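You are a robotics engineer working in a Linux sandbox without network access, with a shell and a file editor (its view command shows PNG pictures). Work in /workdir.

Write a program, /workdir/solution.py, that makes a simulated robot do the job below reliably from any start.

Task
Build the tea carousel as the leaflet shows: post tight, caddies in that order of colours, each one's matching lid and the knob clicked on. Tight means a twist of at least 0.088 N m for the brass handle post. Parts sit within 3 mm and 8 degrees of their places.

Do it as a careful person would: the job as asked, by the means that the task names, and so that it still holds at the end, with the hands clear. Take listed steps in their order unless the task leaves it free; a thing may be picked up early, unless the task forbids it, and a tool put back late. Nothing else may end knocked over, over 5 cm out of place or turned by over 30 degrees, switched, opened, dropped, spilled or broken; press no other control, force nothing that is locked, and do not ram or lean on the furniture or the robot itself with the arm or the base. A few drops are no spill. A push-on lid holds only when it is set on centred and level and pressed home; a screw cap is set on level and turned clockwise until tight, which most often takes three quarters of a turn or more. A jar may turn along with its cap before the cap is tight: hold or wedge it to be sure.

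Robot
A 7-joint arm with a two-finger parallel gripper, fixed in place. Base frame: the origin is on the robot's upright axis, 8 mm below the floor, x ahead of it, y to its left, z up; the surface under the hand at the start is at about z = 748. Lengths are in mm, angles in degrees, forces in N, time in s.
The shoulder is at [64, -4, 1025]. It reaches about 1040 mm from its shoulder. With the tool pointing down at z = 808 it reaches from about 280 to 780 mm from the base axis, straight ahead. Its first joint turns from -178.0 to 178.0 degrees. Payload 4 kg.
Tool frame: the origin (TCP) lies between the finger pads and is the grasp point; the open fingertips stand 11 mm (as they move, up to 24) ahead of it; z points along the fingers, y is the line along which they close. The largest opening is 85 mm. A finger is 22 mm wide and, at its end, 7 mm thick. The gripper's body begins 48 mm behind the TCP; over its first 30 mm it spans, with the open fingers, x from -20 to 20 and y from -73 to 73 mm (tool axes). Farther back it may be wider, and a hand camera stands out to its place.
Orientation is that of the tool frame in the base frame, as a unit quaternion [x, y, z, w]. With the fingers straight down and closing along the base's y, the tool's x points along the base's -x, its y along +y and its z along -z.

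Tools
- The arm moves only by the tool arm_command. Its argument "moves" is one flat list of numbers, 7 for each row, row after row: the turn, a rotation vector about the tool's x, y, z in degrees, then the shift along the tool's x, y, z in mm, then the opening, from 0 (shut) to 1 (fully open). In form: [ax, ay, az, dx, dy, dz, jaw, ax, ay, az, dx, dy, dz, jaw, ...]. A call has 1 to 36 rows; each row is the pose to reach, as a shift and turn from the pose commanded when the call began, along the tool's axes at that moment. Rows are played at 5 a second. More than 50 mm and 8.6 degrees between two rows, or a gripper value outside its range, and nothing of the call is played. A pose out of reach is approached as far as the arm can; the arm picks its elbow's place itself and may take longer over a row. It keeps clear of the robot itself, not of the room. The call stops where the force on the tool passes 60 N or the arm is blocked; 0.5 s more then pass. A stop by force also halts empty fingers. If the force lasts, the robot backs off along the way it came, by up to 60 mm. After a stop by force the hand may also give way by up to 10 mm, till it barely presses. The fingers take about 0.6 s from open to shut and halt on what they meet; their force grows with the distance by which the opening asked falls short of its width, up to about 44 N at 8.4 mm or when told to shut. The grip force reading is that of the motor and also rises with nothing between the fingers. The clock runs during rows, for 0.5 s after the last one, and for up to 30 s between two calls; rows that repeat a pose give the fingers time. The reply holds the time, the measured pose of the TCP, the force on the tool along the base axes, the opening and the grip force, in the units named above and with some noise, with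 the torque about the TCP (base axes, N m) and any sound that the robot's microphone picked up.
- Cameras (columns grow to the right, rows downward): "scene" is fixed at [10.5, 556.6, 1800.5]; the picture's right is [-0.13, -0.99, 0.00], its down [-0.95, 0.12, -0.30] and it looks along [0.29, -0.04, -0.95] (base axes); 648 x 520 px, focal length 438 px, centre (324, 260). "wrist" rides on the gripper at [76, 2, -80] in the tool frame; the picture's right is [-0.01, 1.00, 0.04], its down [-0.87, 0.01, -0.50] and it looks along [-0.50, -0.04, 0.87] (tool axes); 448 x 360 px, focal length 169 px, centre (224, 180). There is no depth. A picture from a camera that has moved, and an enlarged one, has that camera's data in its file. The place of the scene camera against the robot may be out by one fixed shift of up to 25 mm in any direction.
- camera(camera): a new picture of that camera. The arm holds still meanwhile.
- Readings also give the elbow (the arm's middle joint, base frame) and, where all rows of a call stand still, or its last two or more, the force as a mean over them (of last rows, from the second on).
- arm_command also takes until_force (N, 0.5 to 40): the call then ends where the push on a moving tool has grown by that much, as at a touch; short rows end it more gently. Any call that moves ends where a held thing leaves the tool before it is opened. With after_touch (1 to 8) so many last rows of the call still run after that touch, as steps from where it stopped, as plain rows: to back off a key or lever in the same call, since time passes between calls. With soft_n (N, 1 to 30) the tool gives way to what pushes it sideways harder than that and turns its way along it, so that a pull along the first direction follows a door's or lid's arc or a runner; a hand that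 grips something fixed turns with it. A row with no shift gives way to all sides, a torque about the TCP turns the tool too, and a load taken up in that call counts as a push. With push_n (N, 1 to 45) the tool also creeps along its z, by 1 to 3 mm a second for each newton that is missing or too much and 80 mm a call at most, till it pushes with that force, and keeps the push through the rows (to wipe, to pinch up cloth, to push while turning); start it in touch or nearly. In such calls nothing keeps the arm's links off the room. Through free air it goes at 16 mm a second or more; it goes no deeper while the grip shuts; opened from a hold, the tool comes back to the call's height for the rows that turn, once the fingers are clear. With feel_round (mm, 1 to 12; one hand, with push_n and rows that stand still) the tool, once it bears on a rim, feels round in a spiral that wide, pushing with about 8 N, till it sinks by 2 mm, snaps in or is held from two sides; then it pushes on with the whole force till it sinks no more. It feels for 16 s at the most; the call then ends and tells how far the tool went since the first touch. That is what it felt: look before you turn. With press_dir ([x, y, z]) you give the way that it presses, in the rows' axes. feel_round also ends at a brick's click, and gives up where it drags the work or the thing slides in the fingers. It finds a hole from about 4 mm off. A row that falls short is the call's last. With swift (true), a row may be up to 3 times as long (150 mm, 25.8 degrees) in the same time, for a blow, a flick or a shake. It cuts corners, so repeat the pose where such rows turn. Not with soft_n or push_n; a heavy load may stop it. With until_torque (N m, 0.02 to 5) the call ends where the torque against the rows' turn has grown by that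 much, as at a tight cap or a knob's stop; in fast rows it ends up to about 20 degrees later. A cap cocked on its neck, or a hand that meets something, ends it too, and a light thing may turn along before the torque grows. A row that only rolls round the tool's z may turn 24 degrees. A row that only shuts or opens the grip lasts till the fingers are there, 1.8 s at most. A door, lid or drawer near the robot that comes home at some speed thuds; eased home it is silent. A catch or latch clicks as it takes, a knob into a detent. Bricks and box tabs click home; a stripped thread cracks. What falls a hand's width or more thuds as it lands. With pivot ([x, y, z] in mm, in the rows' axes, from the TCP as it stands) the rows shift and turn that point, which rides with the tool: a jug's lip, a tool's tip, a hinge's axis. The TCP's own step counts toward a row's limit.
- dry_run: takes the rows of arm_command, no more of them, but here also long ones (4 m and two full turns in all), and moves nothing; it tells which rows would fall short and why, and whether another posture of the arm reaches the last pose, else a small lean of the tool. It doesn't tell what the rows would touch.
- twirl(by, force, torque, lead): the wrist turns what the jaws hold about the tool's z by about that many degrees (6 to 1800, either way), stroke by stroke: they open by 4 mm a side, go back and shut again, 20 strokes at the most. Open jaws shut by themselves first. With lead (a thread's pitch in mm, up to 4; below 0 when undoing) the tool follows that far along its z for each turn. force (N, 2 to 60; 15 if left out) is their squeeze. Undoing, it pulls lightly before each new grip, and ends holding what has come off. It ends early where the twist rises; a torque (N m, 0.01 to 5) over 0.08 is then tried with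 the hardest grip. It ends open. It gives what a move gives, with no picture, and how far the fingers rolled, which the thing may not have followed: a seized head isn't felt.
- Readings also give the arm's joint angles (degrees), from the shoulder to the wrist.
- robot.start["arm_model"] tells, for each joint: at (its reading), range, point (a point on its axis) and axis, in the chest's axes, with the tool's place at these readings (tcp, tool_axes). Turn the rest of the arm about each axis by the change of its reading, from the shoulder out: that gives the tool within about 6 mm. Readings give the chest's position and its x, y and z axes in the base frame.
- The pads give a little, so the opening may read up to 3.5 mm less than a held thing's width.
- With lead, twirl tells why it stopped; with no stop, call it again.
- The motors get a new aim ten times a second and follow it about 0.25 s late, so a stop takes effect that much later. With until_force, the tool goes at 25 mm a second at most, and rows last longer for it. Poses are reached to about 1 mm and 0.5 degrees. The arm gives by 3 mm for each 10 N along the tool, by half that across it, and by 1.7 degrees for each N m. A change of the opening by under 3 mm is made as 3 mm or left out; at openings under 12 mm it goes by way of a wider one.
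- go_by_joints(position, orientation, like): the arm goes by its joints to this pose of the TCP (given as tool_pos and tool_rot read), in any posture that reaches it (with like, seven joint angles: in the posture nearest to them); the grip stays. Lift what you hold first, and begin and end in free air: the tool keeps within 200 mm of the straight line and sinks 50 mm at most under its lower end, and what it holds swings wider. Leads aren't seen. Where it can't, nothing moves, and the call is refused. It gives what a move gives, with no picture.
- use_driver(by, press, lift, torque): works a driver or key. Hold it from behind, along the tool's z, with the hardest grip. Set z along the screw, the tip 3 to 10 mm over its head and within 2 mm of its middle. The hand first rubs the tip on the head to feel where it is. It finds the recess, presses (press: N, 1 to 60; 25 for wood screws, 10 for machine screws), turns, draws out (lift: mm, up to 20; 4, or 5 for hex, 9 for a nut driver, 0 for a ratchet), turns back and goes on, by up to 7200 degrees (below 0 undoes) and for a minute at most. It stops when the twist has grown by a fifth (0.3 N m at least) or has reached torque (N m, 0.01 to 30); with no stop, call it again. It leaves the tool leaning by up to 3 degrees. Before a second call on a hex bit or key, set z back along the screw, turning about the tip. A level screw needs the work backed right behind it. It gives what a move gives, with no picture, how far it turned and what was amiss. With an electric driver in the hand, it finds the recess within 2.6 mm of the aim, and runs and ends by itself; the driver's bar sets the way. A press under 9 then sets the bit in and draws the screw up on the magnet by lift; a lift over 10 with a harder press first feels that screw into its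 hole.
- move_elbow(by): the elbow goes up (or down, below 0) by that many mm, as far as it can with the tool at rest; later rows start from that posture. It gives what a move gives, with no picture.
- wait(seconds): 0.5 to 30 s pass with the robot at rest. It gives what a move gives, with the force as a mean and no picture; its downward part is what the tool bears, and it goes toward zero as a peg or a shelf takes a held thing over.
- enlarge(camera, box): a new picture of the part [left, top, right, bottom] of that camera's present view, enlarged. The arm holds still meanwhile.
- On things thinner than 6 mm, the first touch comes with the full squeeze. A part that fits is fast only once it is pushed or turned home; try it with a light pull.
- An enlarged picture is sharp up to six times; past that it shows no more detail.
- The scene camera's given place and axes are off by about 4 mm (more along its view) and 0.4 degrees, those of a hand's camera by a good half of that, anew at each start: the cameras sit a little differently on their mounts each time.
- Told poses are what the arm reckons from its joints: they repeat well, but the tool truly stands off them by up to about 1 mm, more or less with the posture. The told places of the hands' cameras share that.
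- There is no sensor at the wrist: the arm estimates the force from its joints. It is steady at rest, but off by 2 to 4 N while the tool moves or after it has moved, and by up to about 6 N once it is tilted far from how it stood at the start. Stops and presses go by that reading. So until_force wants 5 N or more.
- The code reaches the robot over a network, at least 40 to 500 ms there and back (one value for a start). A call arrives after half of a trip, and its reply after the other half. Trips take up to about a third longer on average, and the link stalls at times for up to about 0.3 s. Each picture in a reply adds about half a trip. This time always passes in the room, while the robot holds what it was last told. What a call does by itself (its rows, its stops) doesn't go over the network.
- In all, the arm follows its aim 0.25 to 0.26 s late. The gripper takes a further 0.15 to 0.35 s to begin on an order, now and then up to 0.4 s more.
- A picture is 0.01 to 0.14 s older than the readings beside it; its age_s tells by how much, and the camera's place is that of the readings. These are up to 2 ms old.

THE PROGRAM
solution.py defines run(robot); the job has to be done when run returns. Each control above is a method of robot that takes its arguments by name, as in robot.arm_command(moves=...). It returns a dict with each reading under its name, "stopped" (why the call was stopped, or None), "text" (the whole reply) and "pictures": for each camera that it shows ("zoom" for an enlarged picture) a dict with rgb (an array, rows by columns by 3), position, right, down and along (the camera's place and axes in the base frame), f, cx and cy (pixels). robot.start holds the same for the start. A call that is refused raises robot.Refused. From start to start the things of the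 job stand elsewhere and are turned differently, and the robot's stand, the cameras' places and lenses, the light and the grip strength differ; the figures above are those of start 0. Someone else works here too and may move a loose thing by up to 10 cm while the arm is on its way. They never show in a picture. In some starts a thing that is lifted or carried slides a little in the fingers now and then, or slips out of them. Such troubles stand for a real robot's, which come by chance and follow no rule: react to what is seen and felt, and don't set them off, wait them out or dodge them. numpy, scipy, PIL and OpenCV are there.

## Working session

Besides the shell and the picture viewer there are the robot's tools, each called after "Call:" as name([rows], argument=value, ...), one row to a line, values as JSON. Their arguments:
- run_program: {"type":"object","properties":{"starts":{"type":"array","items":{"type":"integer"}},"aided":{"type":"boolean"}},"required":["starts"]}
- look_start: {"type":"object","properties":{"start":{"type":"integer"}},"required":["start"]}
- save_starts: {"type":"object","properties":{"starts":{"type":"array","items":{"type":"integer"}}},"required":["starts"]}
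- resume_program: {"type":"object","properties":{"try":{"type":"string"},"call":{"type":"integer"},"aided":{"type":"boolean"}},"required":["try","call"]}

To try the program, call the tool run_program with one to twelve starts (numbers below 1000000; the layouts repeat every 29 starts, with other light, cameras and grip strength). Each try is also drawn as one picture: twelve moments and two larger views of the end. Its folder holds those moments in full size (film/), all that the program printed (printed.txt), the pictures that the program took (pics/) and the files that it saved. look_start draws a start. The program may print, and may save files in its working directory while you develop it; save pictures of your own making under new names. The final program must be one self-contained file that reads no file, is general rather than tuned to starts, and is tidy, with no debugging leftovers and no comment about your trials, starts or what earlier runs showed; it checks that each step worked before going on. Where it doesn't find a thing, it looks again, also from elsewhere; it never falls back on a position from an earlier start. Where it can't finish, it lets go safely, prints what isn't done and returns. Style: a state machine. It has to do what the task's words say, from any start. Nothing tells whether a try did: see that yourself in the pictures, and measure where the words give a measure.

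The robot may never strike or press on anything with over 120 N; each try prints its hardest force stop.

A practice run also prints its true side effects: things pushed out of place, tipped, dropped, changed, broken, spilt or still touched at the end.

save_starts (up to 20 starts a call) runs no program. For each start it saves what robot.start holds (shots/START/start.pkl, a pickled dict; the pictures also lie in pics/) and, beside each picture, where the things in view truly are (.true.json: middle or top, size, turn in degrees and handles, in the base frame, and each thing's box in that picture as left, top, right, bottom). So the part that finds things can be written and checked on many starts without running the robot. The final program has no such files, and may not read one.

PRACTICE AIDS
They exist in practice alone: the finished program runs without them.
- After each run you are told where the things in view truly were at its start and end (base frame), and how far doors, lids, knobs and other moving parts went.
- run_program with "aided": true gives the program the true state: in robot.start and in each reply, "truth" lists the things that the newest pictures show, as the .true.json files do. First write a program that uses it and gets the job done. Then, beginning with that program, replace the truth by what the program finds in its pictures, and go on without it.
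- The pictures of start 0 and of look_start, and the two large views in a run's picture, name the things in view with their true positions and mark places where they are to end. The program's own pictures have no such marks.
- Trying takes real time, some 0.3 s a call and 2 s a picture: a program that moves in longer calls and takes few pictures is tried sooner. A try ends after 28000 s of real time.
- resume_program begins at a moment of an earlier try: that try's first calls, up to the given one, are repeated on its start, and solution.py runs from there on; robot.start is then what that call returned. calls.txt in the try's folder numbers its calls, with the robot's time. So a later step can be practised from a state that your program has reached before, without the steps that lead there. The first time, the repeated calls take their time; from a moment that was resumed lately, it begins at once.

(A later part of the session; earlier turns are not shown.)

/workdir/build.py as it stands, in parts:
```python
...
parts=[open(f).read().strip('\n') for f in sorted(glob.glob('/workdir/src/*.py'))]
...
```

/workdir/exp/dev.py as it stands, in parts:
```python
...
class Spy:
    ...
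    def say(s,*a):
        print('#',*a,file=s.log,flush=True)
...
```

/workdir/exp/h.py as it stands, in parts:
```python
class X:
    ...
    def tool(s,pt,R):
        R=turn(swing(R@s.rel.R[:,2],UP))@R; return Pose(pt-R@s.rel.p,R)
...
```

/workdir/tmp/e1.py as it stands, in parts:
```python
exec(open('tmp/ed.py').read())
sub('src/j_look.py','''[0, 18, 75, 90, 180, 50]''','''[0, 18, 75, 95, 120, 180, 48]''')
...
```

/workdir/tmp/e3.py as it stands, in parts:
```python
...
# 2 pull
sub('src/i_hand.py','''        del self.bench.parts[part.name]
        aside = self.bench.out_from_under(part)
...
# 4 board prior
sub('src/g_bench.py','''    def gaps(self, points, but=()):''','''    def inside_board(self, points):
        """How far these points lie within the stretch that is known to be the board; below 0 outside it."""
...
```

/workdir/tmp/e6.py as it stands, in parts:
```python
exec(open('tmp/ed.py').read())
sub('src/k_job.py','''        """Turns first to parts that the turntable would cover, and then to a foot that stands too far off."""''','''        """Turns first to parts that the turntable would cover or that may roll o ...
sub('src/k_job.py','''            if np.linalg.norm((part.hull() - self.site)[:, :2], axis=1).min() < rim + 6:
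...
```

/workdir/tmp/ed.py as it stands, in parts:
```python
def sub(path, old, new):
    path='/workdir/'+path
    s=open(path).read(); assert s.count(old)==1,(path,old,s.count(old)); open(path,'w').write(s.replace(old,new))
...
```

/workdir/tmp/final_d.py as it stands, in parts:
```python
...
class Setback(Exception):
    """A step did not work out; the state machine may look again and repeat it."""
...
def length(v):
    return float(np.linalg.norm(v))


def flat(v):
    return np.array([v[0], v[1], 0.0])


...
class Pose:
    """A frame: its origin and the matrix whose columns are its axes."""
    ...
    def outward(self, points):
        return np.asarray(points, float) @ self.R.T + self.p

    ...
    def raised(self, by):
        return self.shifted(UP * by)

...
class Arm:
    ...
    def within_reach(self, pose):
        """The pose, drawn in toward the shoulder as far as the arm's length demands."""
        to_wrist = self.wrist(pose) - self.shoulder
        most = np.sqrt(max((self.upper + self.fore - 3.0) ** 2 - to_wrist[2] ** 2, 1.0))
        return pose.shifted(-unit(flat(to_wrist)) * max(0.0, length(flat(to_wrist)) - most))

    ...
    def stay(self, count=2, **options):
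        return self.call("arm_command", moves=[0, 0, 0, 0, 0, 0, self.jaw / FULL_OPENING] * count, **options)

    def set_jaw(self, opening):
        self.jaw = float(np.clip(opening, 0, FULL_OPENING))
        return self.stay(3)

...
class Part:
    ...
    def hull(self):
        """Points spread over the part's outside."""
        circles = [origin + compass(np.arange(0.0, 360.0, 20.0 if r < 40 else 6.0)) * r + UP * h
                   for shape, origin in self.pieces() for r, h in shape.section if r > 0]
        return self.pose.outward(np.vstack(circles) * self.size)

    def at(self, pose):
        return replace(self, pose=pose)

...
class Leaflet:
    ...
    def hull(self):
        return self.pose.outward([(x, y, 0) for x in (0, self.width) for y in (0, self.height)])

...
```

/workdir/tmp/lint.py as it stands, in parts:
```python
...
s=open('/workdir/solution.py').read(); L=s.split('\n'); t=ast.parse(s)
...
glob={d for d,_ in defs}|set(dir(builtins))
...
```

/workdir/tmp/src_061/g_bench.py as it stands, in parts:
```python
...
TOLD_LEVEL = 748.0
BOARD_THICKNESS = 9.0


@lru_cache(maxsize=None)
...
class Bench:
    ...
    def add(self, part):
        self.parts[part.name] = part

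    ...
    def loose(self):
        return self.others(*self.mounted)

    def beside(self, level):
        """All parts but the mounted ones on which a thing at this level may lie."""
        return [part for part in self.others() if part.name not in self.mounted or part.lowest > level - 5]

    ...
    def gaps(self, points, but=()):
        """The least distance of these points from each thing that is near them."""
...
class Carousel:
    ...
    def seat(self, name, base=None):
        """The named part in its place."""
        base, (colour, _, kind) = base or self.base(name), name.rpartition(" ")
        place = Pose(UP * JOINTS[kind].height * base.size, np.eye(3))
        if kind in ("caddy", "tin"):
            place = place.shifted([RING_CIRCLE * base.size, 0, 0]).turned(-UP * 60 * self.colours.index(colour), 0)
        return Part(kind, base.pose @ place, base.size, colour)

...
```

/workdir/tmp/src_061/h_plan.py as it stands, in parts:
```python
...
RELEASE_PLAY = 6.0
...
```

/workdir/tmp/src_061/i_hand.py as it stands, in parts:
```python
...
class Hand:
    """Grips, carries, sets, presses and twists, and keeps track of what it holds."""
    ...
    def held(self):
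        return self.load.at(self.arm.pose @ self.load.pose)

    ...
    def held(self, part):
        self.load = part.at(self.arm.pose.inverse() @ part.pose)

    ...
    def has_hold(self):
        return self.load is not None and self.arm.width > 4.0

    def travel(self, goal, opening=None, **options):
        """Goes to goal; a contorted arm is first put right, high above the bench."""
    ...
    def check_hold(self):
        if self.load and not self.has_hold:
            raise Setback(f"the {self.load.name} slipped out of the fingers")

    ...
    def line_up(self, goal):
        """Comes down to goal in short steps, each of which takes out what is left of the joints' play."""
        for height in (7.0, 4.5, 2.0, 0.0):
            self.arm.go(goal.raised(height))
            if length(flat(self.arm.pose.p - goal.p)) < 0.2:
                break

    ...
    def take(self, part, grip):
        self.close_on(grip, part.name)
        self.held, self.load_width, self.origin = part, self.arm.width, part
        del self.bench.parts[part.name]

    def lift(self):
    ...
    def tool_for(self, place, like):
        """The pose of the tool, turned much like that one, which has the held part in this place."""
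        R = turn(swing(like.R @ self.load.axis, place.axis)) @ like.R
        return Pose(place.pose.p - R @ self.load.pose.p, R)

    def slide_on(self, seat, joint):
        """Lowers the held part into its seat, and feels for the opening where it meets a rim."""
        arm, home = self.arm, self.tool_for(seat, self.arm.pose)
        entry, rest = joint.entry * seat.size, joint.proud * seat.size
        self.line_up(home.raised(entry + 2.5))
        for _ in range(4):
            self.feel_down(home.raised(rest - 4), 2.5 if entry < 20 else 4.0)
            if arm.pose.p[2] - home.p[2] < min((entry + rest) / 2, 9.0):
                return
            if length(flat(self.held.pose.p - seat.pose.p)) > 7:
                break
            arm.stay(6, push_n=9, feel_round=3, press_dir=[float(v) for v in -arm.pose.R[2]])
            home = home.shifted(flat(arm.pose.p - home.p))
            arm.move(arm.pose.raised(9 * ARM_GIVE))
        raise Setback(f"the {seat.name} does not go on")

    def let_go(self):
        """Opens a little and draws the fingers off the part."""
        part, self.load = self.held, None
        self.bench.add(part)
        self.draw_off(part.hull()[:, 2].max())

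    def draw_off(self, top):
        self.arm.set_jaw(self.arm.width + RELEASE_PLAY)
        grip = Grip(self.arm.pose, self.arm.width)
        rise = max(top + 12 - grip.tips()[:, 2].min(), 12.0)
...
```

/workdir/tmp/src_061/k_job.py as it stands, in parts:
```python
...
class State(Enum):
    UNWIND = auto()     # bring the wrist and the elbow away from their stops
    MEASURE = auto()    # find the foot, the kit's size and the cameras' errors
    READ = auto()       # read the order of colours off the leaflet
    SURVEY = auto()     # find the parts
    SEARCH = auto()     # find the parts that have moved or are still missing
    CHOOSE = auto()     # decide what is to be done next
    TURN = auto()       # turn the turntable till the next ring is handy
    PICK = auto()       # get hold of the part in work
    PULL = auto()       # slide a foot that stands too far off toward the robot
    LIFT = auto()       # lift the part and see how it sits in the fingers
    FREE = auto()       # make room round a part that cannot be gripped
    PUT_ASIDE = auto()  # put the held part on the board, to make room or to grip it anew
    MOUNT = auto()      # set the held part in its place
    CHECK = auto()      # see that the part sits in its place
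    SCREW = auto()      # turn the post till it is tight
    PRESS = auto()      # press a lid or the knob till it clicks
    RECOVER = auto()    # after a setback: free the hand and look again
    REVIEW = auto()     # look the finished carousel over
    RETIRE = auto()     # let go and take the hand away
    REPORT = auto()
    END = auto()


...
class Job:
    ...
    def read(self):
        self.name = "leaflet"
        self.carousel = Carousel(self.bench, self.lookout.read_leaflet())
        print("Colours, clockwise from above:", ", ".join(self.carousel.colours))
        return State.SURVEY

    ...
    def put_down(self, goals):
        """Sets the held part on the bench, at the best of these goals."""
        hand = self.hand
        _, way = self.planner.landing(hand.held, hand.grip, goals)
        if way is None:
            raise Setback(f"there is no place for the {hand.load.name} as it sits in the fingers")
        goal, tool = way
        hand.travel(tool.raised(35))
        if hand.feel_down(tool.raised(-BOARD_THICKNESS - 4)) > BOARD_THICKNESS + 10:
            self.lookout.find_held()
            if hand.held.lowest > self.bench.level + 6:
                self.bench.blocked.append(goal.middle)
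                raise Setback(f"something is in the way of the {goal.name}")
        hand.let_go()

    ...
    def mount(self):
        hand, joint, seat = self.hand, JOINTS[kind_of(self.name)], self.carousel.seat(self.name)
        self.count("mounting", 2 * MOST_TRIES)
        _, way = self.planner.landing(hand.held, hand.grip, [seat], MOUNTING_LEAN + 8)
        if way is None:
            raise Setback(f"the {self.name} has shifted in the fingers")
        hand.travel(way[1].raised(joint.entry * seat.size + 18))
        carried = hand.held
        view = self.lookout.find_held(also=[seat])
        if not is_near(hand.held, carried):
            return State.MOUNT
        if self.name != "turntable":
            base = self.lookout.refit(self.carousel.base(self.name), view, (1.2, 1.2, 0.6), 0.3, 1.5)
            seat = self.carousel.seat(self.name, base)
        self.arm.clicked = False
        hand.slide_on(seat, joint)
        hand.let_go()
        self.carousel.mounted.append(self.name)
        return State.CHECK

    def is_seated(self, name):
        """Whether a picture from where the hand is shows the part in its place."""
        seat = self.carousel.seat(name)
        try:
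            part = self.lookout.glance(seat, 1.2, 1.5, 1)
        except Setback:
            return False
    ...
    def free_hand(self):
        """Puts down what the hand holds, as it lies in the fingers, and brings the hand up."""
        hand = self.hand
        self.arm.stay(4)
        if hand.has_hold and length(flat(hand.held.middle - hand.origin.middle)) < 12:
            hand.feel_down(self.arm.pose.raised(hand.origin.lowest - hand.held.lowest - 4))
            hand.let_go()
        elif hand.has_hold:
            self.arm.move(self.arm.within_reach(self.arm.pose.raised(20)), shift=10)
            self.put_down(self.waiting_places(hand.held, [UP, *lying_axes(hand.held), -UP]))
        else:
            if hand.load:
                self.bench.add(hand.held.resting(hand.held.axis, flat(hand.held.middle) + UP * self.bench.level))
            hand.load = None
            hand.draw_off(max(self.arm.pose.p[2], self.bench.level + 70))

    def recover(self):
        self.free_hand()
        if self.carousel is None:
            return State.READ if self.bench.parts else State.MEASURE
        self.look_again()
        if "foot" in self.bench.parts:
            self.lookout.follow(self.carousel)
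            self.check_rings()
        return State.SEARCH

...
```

View /workdir/tmp/a.png

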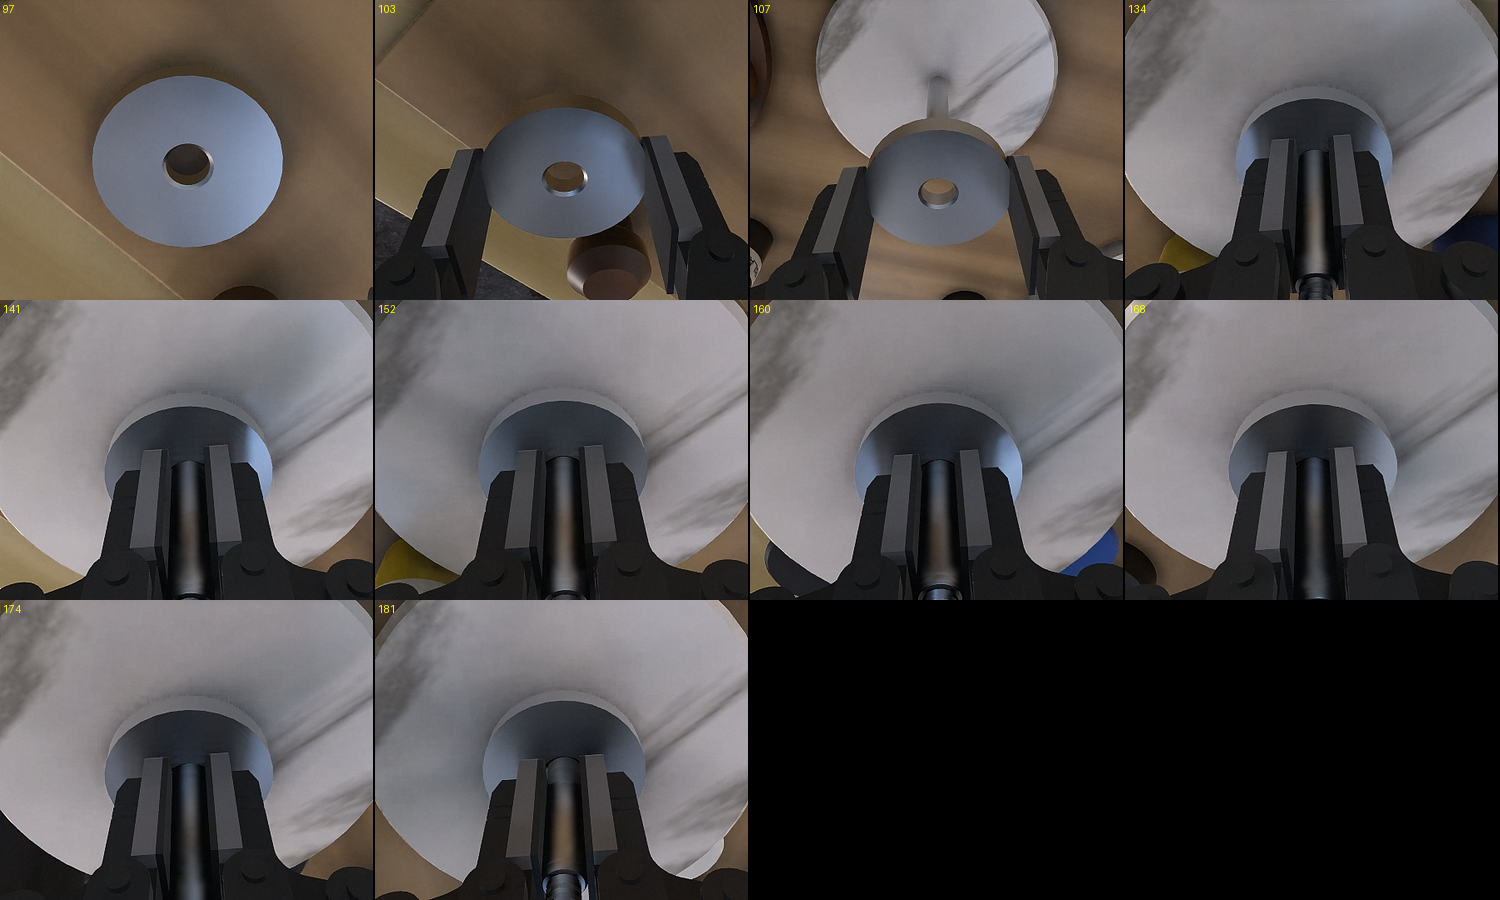

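```bash
cd /workdir; cat src/h_plan.py; cat exp/stuck.py exp/toend.py tmp/mkres.py
```

```text
# ---------------------------------------------------------------- planning

@dataclass(frozen=True)
class Hold:
    """Where the pads take a part: at this height and diameter, so far behind their tips, on this stretch of it."""
    height: float
    diameter: float
    depth: float
    stretch: tuple


HOLDS = {"foot": [Hold(55, 10.6, 17, (20, 72))],
         "bearing": [Hold(4, 52, 4, (0, 8))],
         "turntable": [Hold(32, 30, 11, (8, 44)), Hold(35, 30, 8, (8, 44))],
         "post": [Hold(52, 20, 17, (20, 70)), Hold(48, 20, 8, (20, 70)), Hold(36, 20, 8, (20, 70))],
         "knob": [Hold(20, 34, 10, (16, 25))],
         "caddy": [Hold(40, 44, 10, (0, 50)), Hold(45, 44, 6, (0, 50)), Hold(30, 44, 12, (0, 50))],
         "lid": [Hold(7, 46, 6, (0, 13.5))]}
HOLDS["tin"] = HOLDS["caddy"]
RELEASE_PLAY = 6.0
MOST_LEAN = 56.0
TALLEST = 60.0  # of the loose parts
CLEARANCE = 14.0


@dataclass
class Grip:
    """A pose of the tool on a part, with the width between the pads and the opening to come with."""
    tool: Pose
    width: float
    family: tuple = ()  # grips of one family differ only by a turn about the part's axis
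    opening: float = FULL_OPENING

    @property
    def way_out(self):
        """Straight up, as far as the pads allow."""
        closing = self.tool.R[:, 1]
        return unit(UP - closing * closing[2])

    def tips(self):
        y, z = self.width / 2 + 7, fingertip(self.width)
        return self.tool.outward([(11 * a, y * b, z) for a in (-1, 1) for b in (-1, 1)])


def lean_of(tool):
    return angle_between(tool.R[:, 2], -UP)


def lying_axes(part):
    """How a lying part is easiest to stand up: nearly across x, the way from the robot."""
    return [turn(compass(way + 90.0) * (95 if part.kind == "post" else 90)) @ UP for way in (115, -115)]


def side_grips(part):
    """The ways to hold the part across its axis, each with a cost for how little of it the pads get."""
    first, second = across(part.axis)
    frame = Pose(part.pose.p, np.column_stack([first, second, part.axis]))
    standing = abs(part.axis[2]) > 0.7
    upward = part.axis * np.sign(part.axis[2]) if standing else first
    underside = np.min(part.hull() @ upward)
    for hold, pitch, roll in product(HOLDS[part.kind], np.arange(-180, 180, 7.5), range(0, 360, 15)):
        R = frame.R @ turn(UP * roll) @ turn([0, pitch, 0]) @ np.diag([1.0, -1.0, -1.0])
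        if -R[2, 2] < np.cos(np.radians(MOST_LEAN)) or abs(R[2, 1]) > 0.42:
            continue
        width, site = hold.diameter * part.size, part.on_axis(hold.height)
        toward_low_corner = np.clip(20 * R[:, 0] @ upward, -5, 5) * (standing and part.height < 20)
        grip = Grip(Pose(site + R @ [toward_low_corner, 0, hold.depth - fingertip(width)], R), width)
        floor = underside if standing else site @ upward - width / 2 + 1.0
        sunk = max(0.0, floor + 1.3 - np.min(grip.tips() @ upward))
        grip.tool = grip.tool.shifted(grip.way_out * sunk / (grip.way_out @ upward))
        grip.family = hold, pitch, round(sunk)
        heights = np.arange(*hold.stretch, 0.25)[:, None] * part.size
        x, _, z = grip.tool.inward(part.pose.p + heights * part.axis).T
        contact = np.sum((np.abs(x) < 10) & (z < fingertip(width)) & (z > fingertip(width) - 36)) * 0.25 * part.size
        if contact > 2.4:
            yield 10 / contact + 3 * abs(R[2, 1]) + 3 * abs(R[:, 0] @ upward) * standing, grip


def end_grips(part):
    """The ways to hold a lying part from end to end, for when it has rolled against something."""
    if abs(part.axis[2]) < 0.25 and part.height < FULL_OPENING - 15:
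        for way, lean in product((1, -1), np.arange(-52.5, 53, 7.5)):
            y, z = part.axis * way, turn(part.axis * lean) @ -across(part.axis)[0]
            tool = Pose(part.middle + z * (2 - fingertip(part.height)), np.column_stack([np.cross(y, z), y, z]))
            yield 5.0, Grip(tool, part.height, ("ends", way))


class Planner:
    """Chooses poses of the tool that the arm reaches with ease and that leave the hand room."""

    def __init__(self, arm, eye, bench):
        self.arm, self.eye, self.bench = arm, eye, bench

    def effort(self, tool, rise=50.0):
        return max(self.arm.strain(tool), self.arm.strain(tool.raised(rise))) + (lean_of(tool) / 40) ** 2

    def landing(self, part, grip, goals, most_lean=MOST_LEAN):
        """The cost, and the goal and pose of the tool, at which the part in this grip is best let go."""
        def tip_height(goal, tool):
            return replace(grip, tool=tool).tips()[:, 2].min() - goal.lowest

        def surcharge(way):
            lowest_tool = way[1].raised(max(0, 6 - tip_height(*way)))
            return self.bench.crowding(lowest_tool, grip.width + RELEASE_PLAY, [part.name]) + 4 * self.hidden(*way)

        in_part = part.pose.inverse() @ grip.tool
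        in_part = in_part.turned(-UP * azimuth(in_part.R[:, 1]), 0)
        options = []
        for (rank, goal), roll in product(enumerate(goals), range(0, 360, 15)):
            tool = goal.pose @ in_part.turned(UP * roll, 0)
            drop = max(0.0, -2.5 - tip_height(goal, tool))
            if lean_of(tool) < most_lean and abs(tool.R[2, 1]) < 0.2 and drop < 5:
                options.append((self.effort(tool) + 0.1 * rank + 3 * drop, (goal, tool)))
        return cheapest(options, surcharge)

    def hidden(self, part, tool):
        """The share of a part that taller ones hide from the wrist camera while the tool hovers over this pose."""
        hull, eye = part.hull()[::7], self.eye.place(tool.raised(30)).p
        taller = [other for other in self.bench.around(part) if other.top[2] > part.top[2] + 20]
        return sum(other.hides(hull, eye).mean() for other in taller)

    def transfer(self, part, goals, most_lean=MOST_LEAN, failed=()):
        """The cost and the grip with which the part best gets to one of these goals; failed grips are shunned."""
        floor, aside = min(part.lowest, self.bench.level), self.bench.out_from_under(part)
        landings = {}

        def doubt(grip):
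            """Whether a grip is like one that failed, or might set a finger on the edge of the board."""
            tips, closing = grip.tips(), grip.tool.R[:, 1]
            alike = sum(abs(closing @ old.tool.R[:, 1]) ** 6 for old in failed if length(grip.tool.p - old.tool.p) < 25)
            if tips[:, 2].min() > self.bench.level - BOARD_THICKNESS / 2:
                return 3 * alike
            return 3 * alike + np.ptp(self.bench.inside_board([part.middle + closing, part.middle - closing]))

        def surcharge(grip):
            if grip.family not in landings:
                landings[grip.family] = self.landing(part, grip, goals, most_lean)[0]
            if landings[grip.family] == np.inf:
                return np.inf
            crowding, grip.opening = min((self.bench.crowding(grip.tool, grip.width + play), grip.width + play)
                                         for play in (13.0, 7.0))
            if aside.any():
                crowding += self.bench.crowding(grip.tool.shifted(aside), grip.width, [part.name])
            return crowding + landings[grip.family]

        return cheapest([(cost + self.effort(grip.tool) + doubt(grip), grip)
                         for cost, grip in (*side_grips(part), *end_grips(part))
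                         if grip.tips()[:, 2].min() > floor + 0.5], surcharge)

    def stopover(self, part, goals, aim, failed):
        """The cost, grip and goals with which the part is best put down, so that it then gets on to the aim."""
        ways = [(np.inf, None, [])]
        while goals:
            cost, grip = self.transfer(part, goals, failed=failed)
            if grip is None:
                break
            goal = self.landing(part, grip, goals)[1][0]
            self.bench.add(goal)
            onward = min(self.transfer(goal, *aim)[0], 15)
            self.bench.add(part)
            ways.append((max(cost, onward), grip, goals))
            goals = [other for other in goals if other is not goal] if onward > max(cost, 6) else []
        return min(ways, key=lambda way: way[0])

    def fingertip_on(self, point, name):
        """A pose that sets the shut fingertips on this point of the named part."""
        bearing, options = self.arm.bearing(point), []
        for heading, lean in product(range(-135, 136, 15), (0, 6, 12, 22, 32)):
            R = attitude(bearing + heading, np.cross(compass(bearing), UP) * lean)
            tips = Grip(Pose(np.zeros(3), R), 0.0).tips()
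            tool = Pose(point - tips[tips[:, 2] < tips[:, 2].min() + 0.2].mean(0), R)
            rolled = length(turn_vector(self.arm.pose.R.T @ R))
            options.append((self.effort(tool, 20.0) + lean / 8 + rolled / 300, tool))
        return cheapest(options, lambda tool: self.bench.crowding(tool, 0.0, [name]))[1]

    def drag(self, part, site):
        """Poses in which the shut fingertips, pressing lightly on a part, slide it into more room near site."""
        hull = part.hull()
        top = flat(part.middle) + UP * (hull[:, 2].max() - 3)

        def crampedness(way):
            room = sum(self.bench.gaps(hull + way * far, [part.name]).min() for far in (5, 20, 40))
            return 0.2 * length(flat(part.middle + way * 40 - site)) - room

        for way in sorted(compass(np.arange(0.0, 360.0, 30.0)), key=crampedness)[:3]:
            tool = self.fingertip_on(top + way * 0.8 * part.radius * (part.height < part.radius), part.name)
            if tool:
                return [tool, tool.shifted(way * 40)]
        return None

    def stroke(self, table, angle):
        """Poses in which the shut fingers, set low between two rings, take the turntable along by this angle."""
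        centre, way, options = table.pose.p, UP * np.sign(angle), []
        notches = azimuth(table.pose.R[:, 0]) + np.arange(30.0, 360.0, 60.0)
        for notch, heading, lean in product(notches, range(0, 360, 30), (0, 20, 28)):
            out = compass(notch)
            R = attitude(notch + heading, np.cross(UP, out) * lean)
            tips = Grip(Pose(np.zeros(3), R), 0.0).tips()
            start = Pose(table.on_axis(11) + out * (77 * table.size - np.min(tips @ out)) - UP * tips[:, 2].min(), R)
            slack = next((gone for gone in range(20)
                          if table.distance(centre + (start.p + tips - centre) @ turn(way * gone).T).min() < 0.5), 20)
            arc = [start.turned(way * gone, centre) for gone in (0, *np.linspace(slack, slack + abs(angle), 8))]
            options.append((max(self.effort(pose, 70.0) for pose in arc) + 0.3 * (heading % 180 > 0), arc))
        return cheapest(options, lambda arc: sum(self.bench.crowding(pose, 0.0, [table.name]) for pose in arc[:2])
                        + max(self.bench.crowding(pose, 0.0, self.bench.mounted) for pose in arc))[1]

    def viewpoint(self, part, shunned=()):
        """A pose from which the wrist camera has a slanting view of the part, unlike the shunned directions."""
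        bearing, hull, around = self.arm.bearing(part.middle), part.hull()[::5], self.bench.around(part)
        options = []
        for heading, lean, further in product(range(-135, 136, 15), (0, 12, 24, 36), (0, 60)):
            R = attitude(bearing + heading, np.cross(compass(bearing), UP) * lean)
            sight = R @ self.eye.told.R[:, 2]
            tool = Pose(part.middle - R @ self.eye.told.p - sight * (165 + 1.3 * part.extent + further), R)
            tool = tool.shifted(sight * max(0.0, self.bench.level + 105 - tool.p[2]) / sight[2])
            rolled = abs(heading - wrap(heading_and_lean(self.arm.pose.R)[0] - self.arm.bearing(self.arm.pose.p)))
            options.append((self.effort(tool, 20.0) + ((angle_between(sight, -UP) - 33) / 15) ** 2 + rolled / 250
                            + further / 100 + sum(2.0 * (angle_between(sight, way) < 35) for way in shunned), tool))

        def surcharge(tool):
            hidden = 1 - self.eye.foresee(tool, FULL_OPENING).shows(hull, around).mean()
            return 4 * self.bench.crowding(tool, FULL_OPENING) + 4 * hidden

        return cheapest(options, surcharge)[1]

    def route(self, goal, points, loaded):
        """Poses that lead to goal up, across and down, so that these points of the tool frame stay clear.

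        They pass over any loose part, wherever it may have been moved; a load is carried no higher than it has to be.
        """
        arm, bench, way = self.arm, self.bench, [self.arm.pose]
        tallest = max([16.0] + [np.ptp(part.hull()[:, 2]) for part in bench.loose()]) if loaded else TALLEST

        def is_clear(pose):
            cloud = pose.outward(points)
            gaps = [cloud[:, 2].min() - bench.level - min(tallest, TALLEST), bench.gaps(cloud).min()]
            return min(*gaps, bench.clutter.distance(cloud).min() if bench.clutter else np.inf) > CLEARANCE

        for z in np.arange(min(arm.pose.p[2], goal.p[2]), max(bench.level + 340, goal.p[2] + 1), 7.0):
            a, b = (arm.within_reach(pose.at_height(max(z, pose.p[2]))) for pose in (way[-1], goal))
            level = [a, *arm.between(a, b.at_height(a.p[2]), 22.0, 12.0)] if loaded else []
            level = list(takewhile(lambda pose: is_clear(pose) and arm.strain(pose) < np.inf, level))
            if len(level) > 4:
                way += [a, level[-2]]
                a = way[-1]
            for stations in (self.direct_way(a, b), *(self.ways_round(a, b) if loaded else ())):
                path = [a] + [pose for leg in zip(stations, stations[1:]) for pose in arm.between(*leg, 22.0, 12.0)]
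                if all(map(is_clear, path)):
                    return [*way[1:], *stations, goal]
        raise Setback("there is no clear way for the hand")

    def direct_way(self, a, b):
        """From a to b; by way of an upright pose at arm's length where the arm could not follow the straight line."""
        arm, line = self.arm, self.arm.between(a, b)
        if not any(arm.strain(pose) == np.inf and arm.joints(pose)[3] > 20 for pose in line):
            return [a, b]
        halfway = line[len(line) // 2]
        out = flat(halfway.p - arm.shoulder)
        place = halfway.p + unit(out) * max(0.0, 380 - length(out))
        return [a, arm.within_reach(Pose(place, attitude(heading_and_lean(halfway.R)[0]))), b]

    def ways_round(self, a, b):
        """From a to b with a bend to one side or the other, where the arm can follow that."""
        for side in (55, -55):
            bend = b.shifted(turn(UP * side) @ flat(a.p - b.p) * 0.6)
            if max(map(self.arm.strain, self.arm.between(a, bend) + self.arm.between(bend, b))) < 2:
                yield [a, bend, b]

def run(robot):
    robot.start["pictures"]=robot.camera(camera="scene")["pictures"]; J=Job(robot); arm=J.arm; arm.jaw=0
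    def show(w): print(w,arm.pose.p.round().tolist(),np.round(arm.reading['joint angles']).tolist(),arm.reading['stopped'],[l for l in arm.reading['text'].splitlines() if 'reach' in l],arm.reading['t'],arm.width)
    call=arm.call
    def c(control,**k): r=call(control,**k); show(control); return r
    arm.call=c
    out = compass(40.)
    high=Pose(flat(arm.shoulder) + out * 520 + UP * (748 + 330),attitude(azimuth(out), np.cross(out, UP) * 35))
    J.hand.go_clear(high, strict=False)
    def fk(angles):
        pose = arm.first_pose
        for (point, axis, first), angle in zip(arm.hinges[::-1], angles[::-1]): pose = pose.turned(axis * (angle - first), point)
        return pose
    def gj(angles):
        pose=fk(angles)
        try: arm.call("go_by_joints", position=pose.p.tolist(), like=angles.tolist(),orientation=Rotation.from_matrix(pose.R).as_quat().tolist()); return True
        except robot.Refused as e: print('refused',angles.round(),e)
    a,b=arm.angles,arm.joints(arm.pose); b[5]=-22
    if all(gj(q) for q in np.linspace(a,b,3)[1:]):
        arm.move(high)

def DEV_STOP(J,st): return sum(v for k,v in J.tries.items() if isinstance(k,str))>=7
# usage: mkres.py run_start call [extra exp files]  -> dev solution that restores the job's state
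import sys,pickle,re,subprocess,numpy as np
d='/workdir/runs/'+sys.argv[1]; n=int(sys.argv[2]); r=[x for x in pickle.load(open(d+'/dump.pkl','rb')) if x['n']<=n][-1]
name=[l for l in open(d+'/log.txt') if l.startswith('# STATE') and int(l.split(' n ')[1].split()[0])<=n][-1]; name=' '.join(name.split(' n ')[0].split()[3:])
cols=re.search('above: (.*)',open(d+'/printed.txt').read()).group(1).split(', ')
S=dict(error=r['error'].tolist(),white=r['white'].tolist(),level=r['level'],name=name,cols=cols,bench=[(k,p.tolist(),R.tolist(),float(s),c) for k,p,R,s,c,q in r['bench']+[r['res'] or r['guess']]])
open('/workdir/exp/state.py','w').write('\nSAVED='+repr(S)+'''
def restore(J):
    S=SAVED; B=J.bench; L=J.lookout; J.eye.error=np.array(S['error']); J.eye.white=np.array(S['white']); B.level=S['level']
    for k,p,R,s,c in S['bench']: q=Part(k,Pose(np.array(p),np.array(R)),s,c); B.add(q); B.note_board(q)
    C=J.carousel=Carousel(B,S['cols']); J.name=S['name']; J.done=B.kit[:B.kit.index(J.name)] if J.name in B.kit else list(B.kit); B.mounted+=J.done[1:]
    f=B.parts['foot']; L.middle,L.size,J.site=f.pose.p,f.size,f.pose.p
    B.note_board(f.at(f.pose.shifted(compass(J.arm.bearing(f.pose.p)+80)*190)))
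    L.overview(); a=C.anchor
    seen=max((try_fit(a.at(a.pose.shifted([x,y,0])),L.scene,(),(8,8,20),.3) for x,y in product((-15,0,15),repeat=2)),key=evidence); seen=try_fit(seen,L.scene,(),(3,3,12),.3)
    L.scene_error=a.pose.p-seen.pose.p; L.scene.pose=L.scene.pose.shifted(L.scene_error); print(L.read_leaflet(),L.scene_error)
    L.find_missing(False); return PREPARE(J)
Job.measure=restore
_li=Lookout.__init__
def _init(s,hand,eye): hand.arm.robot.start['pictures']=hand.arm.robot.camera(camera='scene')['pictures']; _li(s,hand,eye)
Lookout.__init__=_init
def PREPARE(J): return State.CHOOSE
def DEV_STOP(J,st): return SAVED['name'] in J.done or sum(v for k,v in J.tries.items() if isinstance(k,str))>=5
''')
subprocess.run(['python3','build.py','exp/full.py','exp/state.py',*sys.argv[3:]]); print(name)
```

```bash
cd /workdir && cat > solution.py <<'E'
def run(robot):
    print(robot.start["text"])
    r = robot.wait(seconds=1.0)
    print(r["text"])
E
```

```text
(no output)
```

Call:
resume_program(try="061_start2003", call=92)

```text
start 2003: the program ran to its end; ended at 211 s after 1 calls; force stops 0; side effects: tea foot is still touched; picture: runs/062_start2003/film.png
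truly, at the start (base frame, mm): marble carousel foot middle [299.0, 637.0, 782.0], turned -89.0 degrees; steel bearing middle [-17.0, 707.0, 745.0], turned -137.0 degrees; wooden turntable middle [162.0, 757.0, 762.0], turned 124.0 degrees; blue tea caddy middle [504.0, 465.0, 769.0], turned -20.0 degrees; yellow tea caddy middle [385.0, 471.0, 769.0], turned 25.0 degrees; green tea caddy middle [468.0, 213.0, 761.0], turned 104.0 degrees; red tea caddy middle [603.0, 361.0, 761.0], turned 62.0 degrees; white tea caddy middle [256.0, 403.0, 769.0], turned -178.0 degrees; black tea caddy middle [103.0, 610.0, 769.0], turned -167.0 degrees; brass handle post middle [89.0, 546.0, 751.0], turned 79.0 degrees; wooden knob middle [-4.0, 651.0, 756.0], turned -75.0 degrees; blue caddy lid middle [291.0, 460.0, 749.0], turned 157.0 degrees; yellow caddy lid middle [297.0, 336.0, 749.0], turned 146.0 degrees; green caddy lid middle [359.0, 260.0, 749.0], turned 165.0 degrees; red caddy lid middle [416.0, 331.0, 749.0], turned -147.0 degrees; white caddy lid middle [329.0, 419.0, 749.0], turned -17.0 degrees
truly, at the end (base frame, mm): marble carousel foot middle [300.0, 636.0, 782.0], turned -89.0 degrees; steel bearing middle [299.0, 636.0, 764.0], turned -165.0 degrees; wooden turntable middle [162.0, 757.0, 762.0], turned 124.0 degrees; blue tea caddy middle [504.0, 465.0, 769.0], turned -20.0 degrees; yellow tea caddy middle [385.0, 471.0, 769.0], turned 25.0 degrees; green tea caddy middle [468.0, 213.0, 761.0], turned 104.0 degrees; red tea caddy middle [603.0, 361.0, 761.0], turned 62.0 degrees; white tea caddy middle [256.0, 403.0, 769.0], turned -178.0 degrees; black tea caddy middle [103.0, 610.0, 769.0], turned -167.0 degrees; brass handle post middle [89.0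, 546.0, 751.0], turned 79.0 degrees; wooden knob middle [-4.0, 651.0, 756.0], turned -75.0 degrees; blue caddy lid middle [291.0, 460.0, 749.0], turned 157.0 degrees; red caddy lid middle [416.0, 331.0, 749.0], turned -147.0 degrees; white caddy lid middle [329.0, 419.0, 749.0], turned -17.0 degrees; black caddy lid middle [191.0, 440.0, 749.0], turned 160.0 degrees; tea carousel board middle [250.0, 584.0, 737.0], turned -50.0 degrees
t: 209.4
tool_pos: [302.7, 635.6, 791.8]
tool_rot: [0.868, 0.497, -0.001, 0.0]
force: [-0.1, -0.9, 7.3]
moment: [0.41, 0.27, -0.23]
gripper_width: 15.2
gripper_force: 6.9
joint angles: [68.8, 65.4, -0.6, 42.9, 0.5, 71.8, -9.5]
elbow: [203.1, 354.9, 1199.9]
joints allow a turn about the tool's z of: [180.0, -200.0]
chest position: [-0.0, -0.1, 1025.0]
chest axes: [[1.0, 0.0, -0.0001], [0.0, 1.0, 0.0002], [0.0001, -0.0002, 1.0]]
stopped in row 19: the force on the tool changed by as much as was asked; the commanded pose now lies on the row's line, as far along as the tool got
t: 211.2
tool_pos: [300.6, 636.3, 792.1]
tool_rot: [0.867, 0.498, 0.0, -0.001]
force: [1.5, -2.2, 7.0]
mean force: [1.48, -2.14, 6.94]
moment: [0.27, -0.01, -0.03]
gripper_width: 10.0
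gripper_force: 47.2
joint angles: [69.0, 65.2, -0.6, 43.4, 0.5, 71.3, -9.7]
elbow: [201.9, 354.8, 1201.0]
chest position: [-0.1, -0.0, 1025.0]
chest axes: [[1.0, 0.0, 0.0], [0.0, 1.0, 0.0001], [0.0, -0.0001, 1.0]]
```

```bash
cd /workdir && cat > tmp/e12.py <<'E'
exec(open('tmp/ed.py').read())
sub('src/i_hand.py','''        return self.load is not None and self.arm.width > 4.0
''','''        """Whether the fingers still hold the part, rather than nothing or the thing that it was being set on."""
        if self.load is None or self.arm.width < 4.0:
            return False
        between_pads = self.arm.pose.outward([(0, 0, z) for z in range(-15, 26, 5)])
        return self.arm.width > 0.7 * self.load_width or self.bench.gaps(between_pads).min() > 12
''')
sub('src/i_hand.py','''        del self.bench.parts[part.name]
''','''        self.arm.clicked = False
        del self.bench.parts[part.name]
''')
sub('src/i_hand.py','''        raise Setback(f"the {seat.name} does not go on")
''','''        if arm.pose.p[2] - home.p[2] > entry - 20:  # further down the spindle, it sinks by itself when let go
            raise Setback(f"the {seat.name} does not go on")
''')
sub('src/i_hand.py','''        self.draw_off(part.hull()[:, 2].max())

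    def draw_off(self, top):
        self.arm.set_jaw(self.arm.width + RELEASE_PLAY)
''','''        self.draw_off(part.hull()[:, 2].max(), self.load_width)

    def draw_off(self, top, width=0.0):
        self.arm.set_jaw(max(self.arm.width, width) + RELEASE_PLAY)
''')
sub('src/h_plan.py','''        tallest = max([16.0] + [np.ptp(part.hull()[:, 2]) for part in bench.loose()]) if loaded else TALLEST
''','''        tallest = bench.tallest() if loaded else TALLEST
''')
sub('src/h_plan.py','''bench.level - min(tallest, TALLEST), bench''','''bench.level - tallest, bench''')
sub('src/h_plan.py','''TALLEST = 60.0  # of the loose parts
''','')
sub('src/g_bench.py','''BOARD_THICKNESS = 9.0
''','''BOARD_THICKNESS = 9.0
TALLEST = 60.0  # of the loose parts
''')
sub('src/g_bench.py','''    def beside(self, level):''','''    def tallest(self):
        """How high a loose part may stand in the way, wherever it may have been moved."""
        return min(max([16.0] + [np.ptp(part.hull()[:, 2]) for part in self.loose()]), TALLEST)

    def beside(self, level):''')
sub('src/k_job.py','''        hand.travel(tool.raised(35))
''','''        hand.travel(self.arm.within_reach(tool.raised(max(35.0, self.bench.tallest()))))
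''')
sub('src/k_job.py','''    CHECK = auto() ''','''    RELEASE = auto()    # take the fingers off it
    CHECK = auto() ''')
sub('src/k_job.py','''        hand.slide_on(seat, joint)
        hand.let_go()
        self.carousel.mounted.append(self.name)
        return State.CHECK
''','''        hand.slide_on(seat, joint)
        return State.RELEASE

    def release(self):
        part, slipped = self.hand.held, not self.hand.has_hold
        self.hand.let_go()
        if slipped:
            self.bench.add(part.at(Pose(self.carousel.seat(self.name).pose.p, part.pose.R)))
        self.carousel.mounted.append(self.name)
        return State.CHECK
''')
sub('src/k_job.py','''        hand = self.hand
        self.arm.stay(4)
        if hand.has_hold and''','''        hand = self.hand
        if hand.has_hold and''')
sub('src/k_job.py','''    def recover(self):
        self.free_hand()
''','''    def slipped_over_seat(self):
        """Whether the part in work has left the fingers right over its place, so that it may have sunk into it."""
        hand = self.hand
        return (hand.load and not hand.has_hold and not self.goals
                and length(flat(hand.held.pose.p - self.carousel.seat(self.name).pose.p)) < 7)

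    def recover(self):
        self.arm.stay(4)
        if self.slipped_over_seat():
            return State.RELEASE
        self.free_hand()
''')
sub('src/k_job.py','''        try:
            self.free_hand()
        except (Setback, self''','''        arm.stay(4)
        try:
            self.free_hand()
        except (Setback, self''')
E
python3 tmp/e12.py && cat > exp/slipon.py <<'E'

_fd=Hand.feel_down; _so=Hand.slide_on; _SEEN=set()
def _slide(s,seat,joint):
    if seat.kind not in _SEEN and seat.kind in DROP_KINDS(s):
        _SEEN.add(seat.kind); arm=s.arm; home=s.tool_for(seat,arm.pose); entry=joint.entry*seat.size
        s.line_up(home.raised(entry+2.5))
        if DROP_DEEP(s): _fd(s,home.raised(entry*0.6))
        arm.set_jaw(arm.width+8); arm.set_jaw(0); arm.robot.say('TEST DROP',seat.name,arm.width,s.has_hold)
        s.check_hold()
    return _so(s,seat,joint)
Hand.slide_on=_slide
def _t0(s): return abs(s.arm.robot.start['truth'][0]['centre'][0]-299)<2 and abs(s.arm.robot.start['truth'][0]['centre'][1]-637)<2
def DROP_KINDS(s): return () if _t0(s) else ('bearing','turntable')
def DROP_DEEP(s): return s.arm.robot.start['truth'][0]['centre'][0]<450
def DEV_STOP(J,st): return 'post' in J.done or sum(v for k,v in J.tries.items() if isinstance(k,str))>=7
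E
python3 - <<'E'
import json,glob
f=sorted(glob.glob('/workdir/shots/1016/pics/*scene*.true.json'))[0]; d=json.load(open(f)); print(str(d)[:400])
E
python3 build.py && python3 tmp/lint.py; python3 build.py exp/full.py exp/slipon.py
```

```text
{'time_s': 0.0, 'things': [{'name': 'marble carousel foot', 'centre': [558.0, 206.0, 803.0], 'size': [148.0, 148.0, 91.0], 'yaw': -87.0, 'tilt': 0, 'foot_top_z': [757.0, 848.0], 'box': [264, 190, 335, 259]}, {'name': 'steel bearing', 'centre': [432.0, 581.0, 753.0], 'size': [55.0, 55.0, 8.0], 'yaw': 100.0, 'tilt': 0, 'foot_top_z': [748.0, 757.0], 'box': [119, 316, 148, 344]}, {'name': 'wooden turn
undefined run {'setback'}
2548 lines
```

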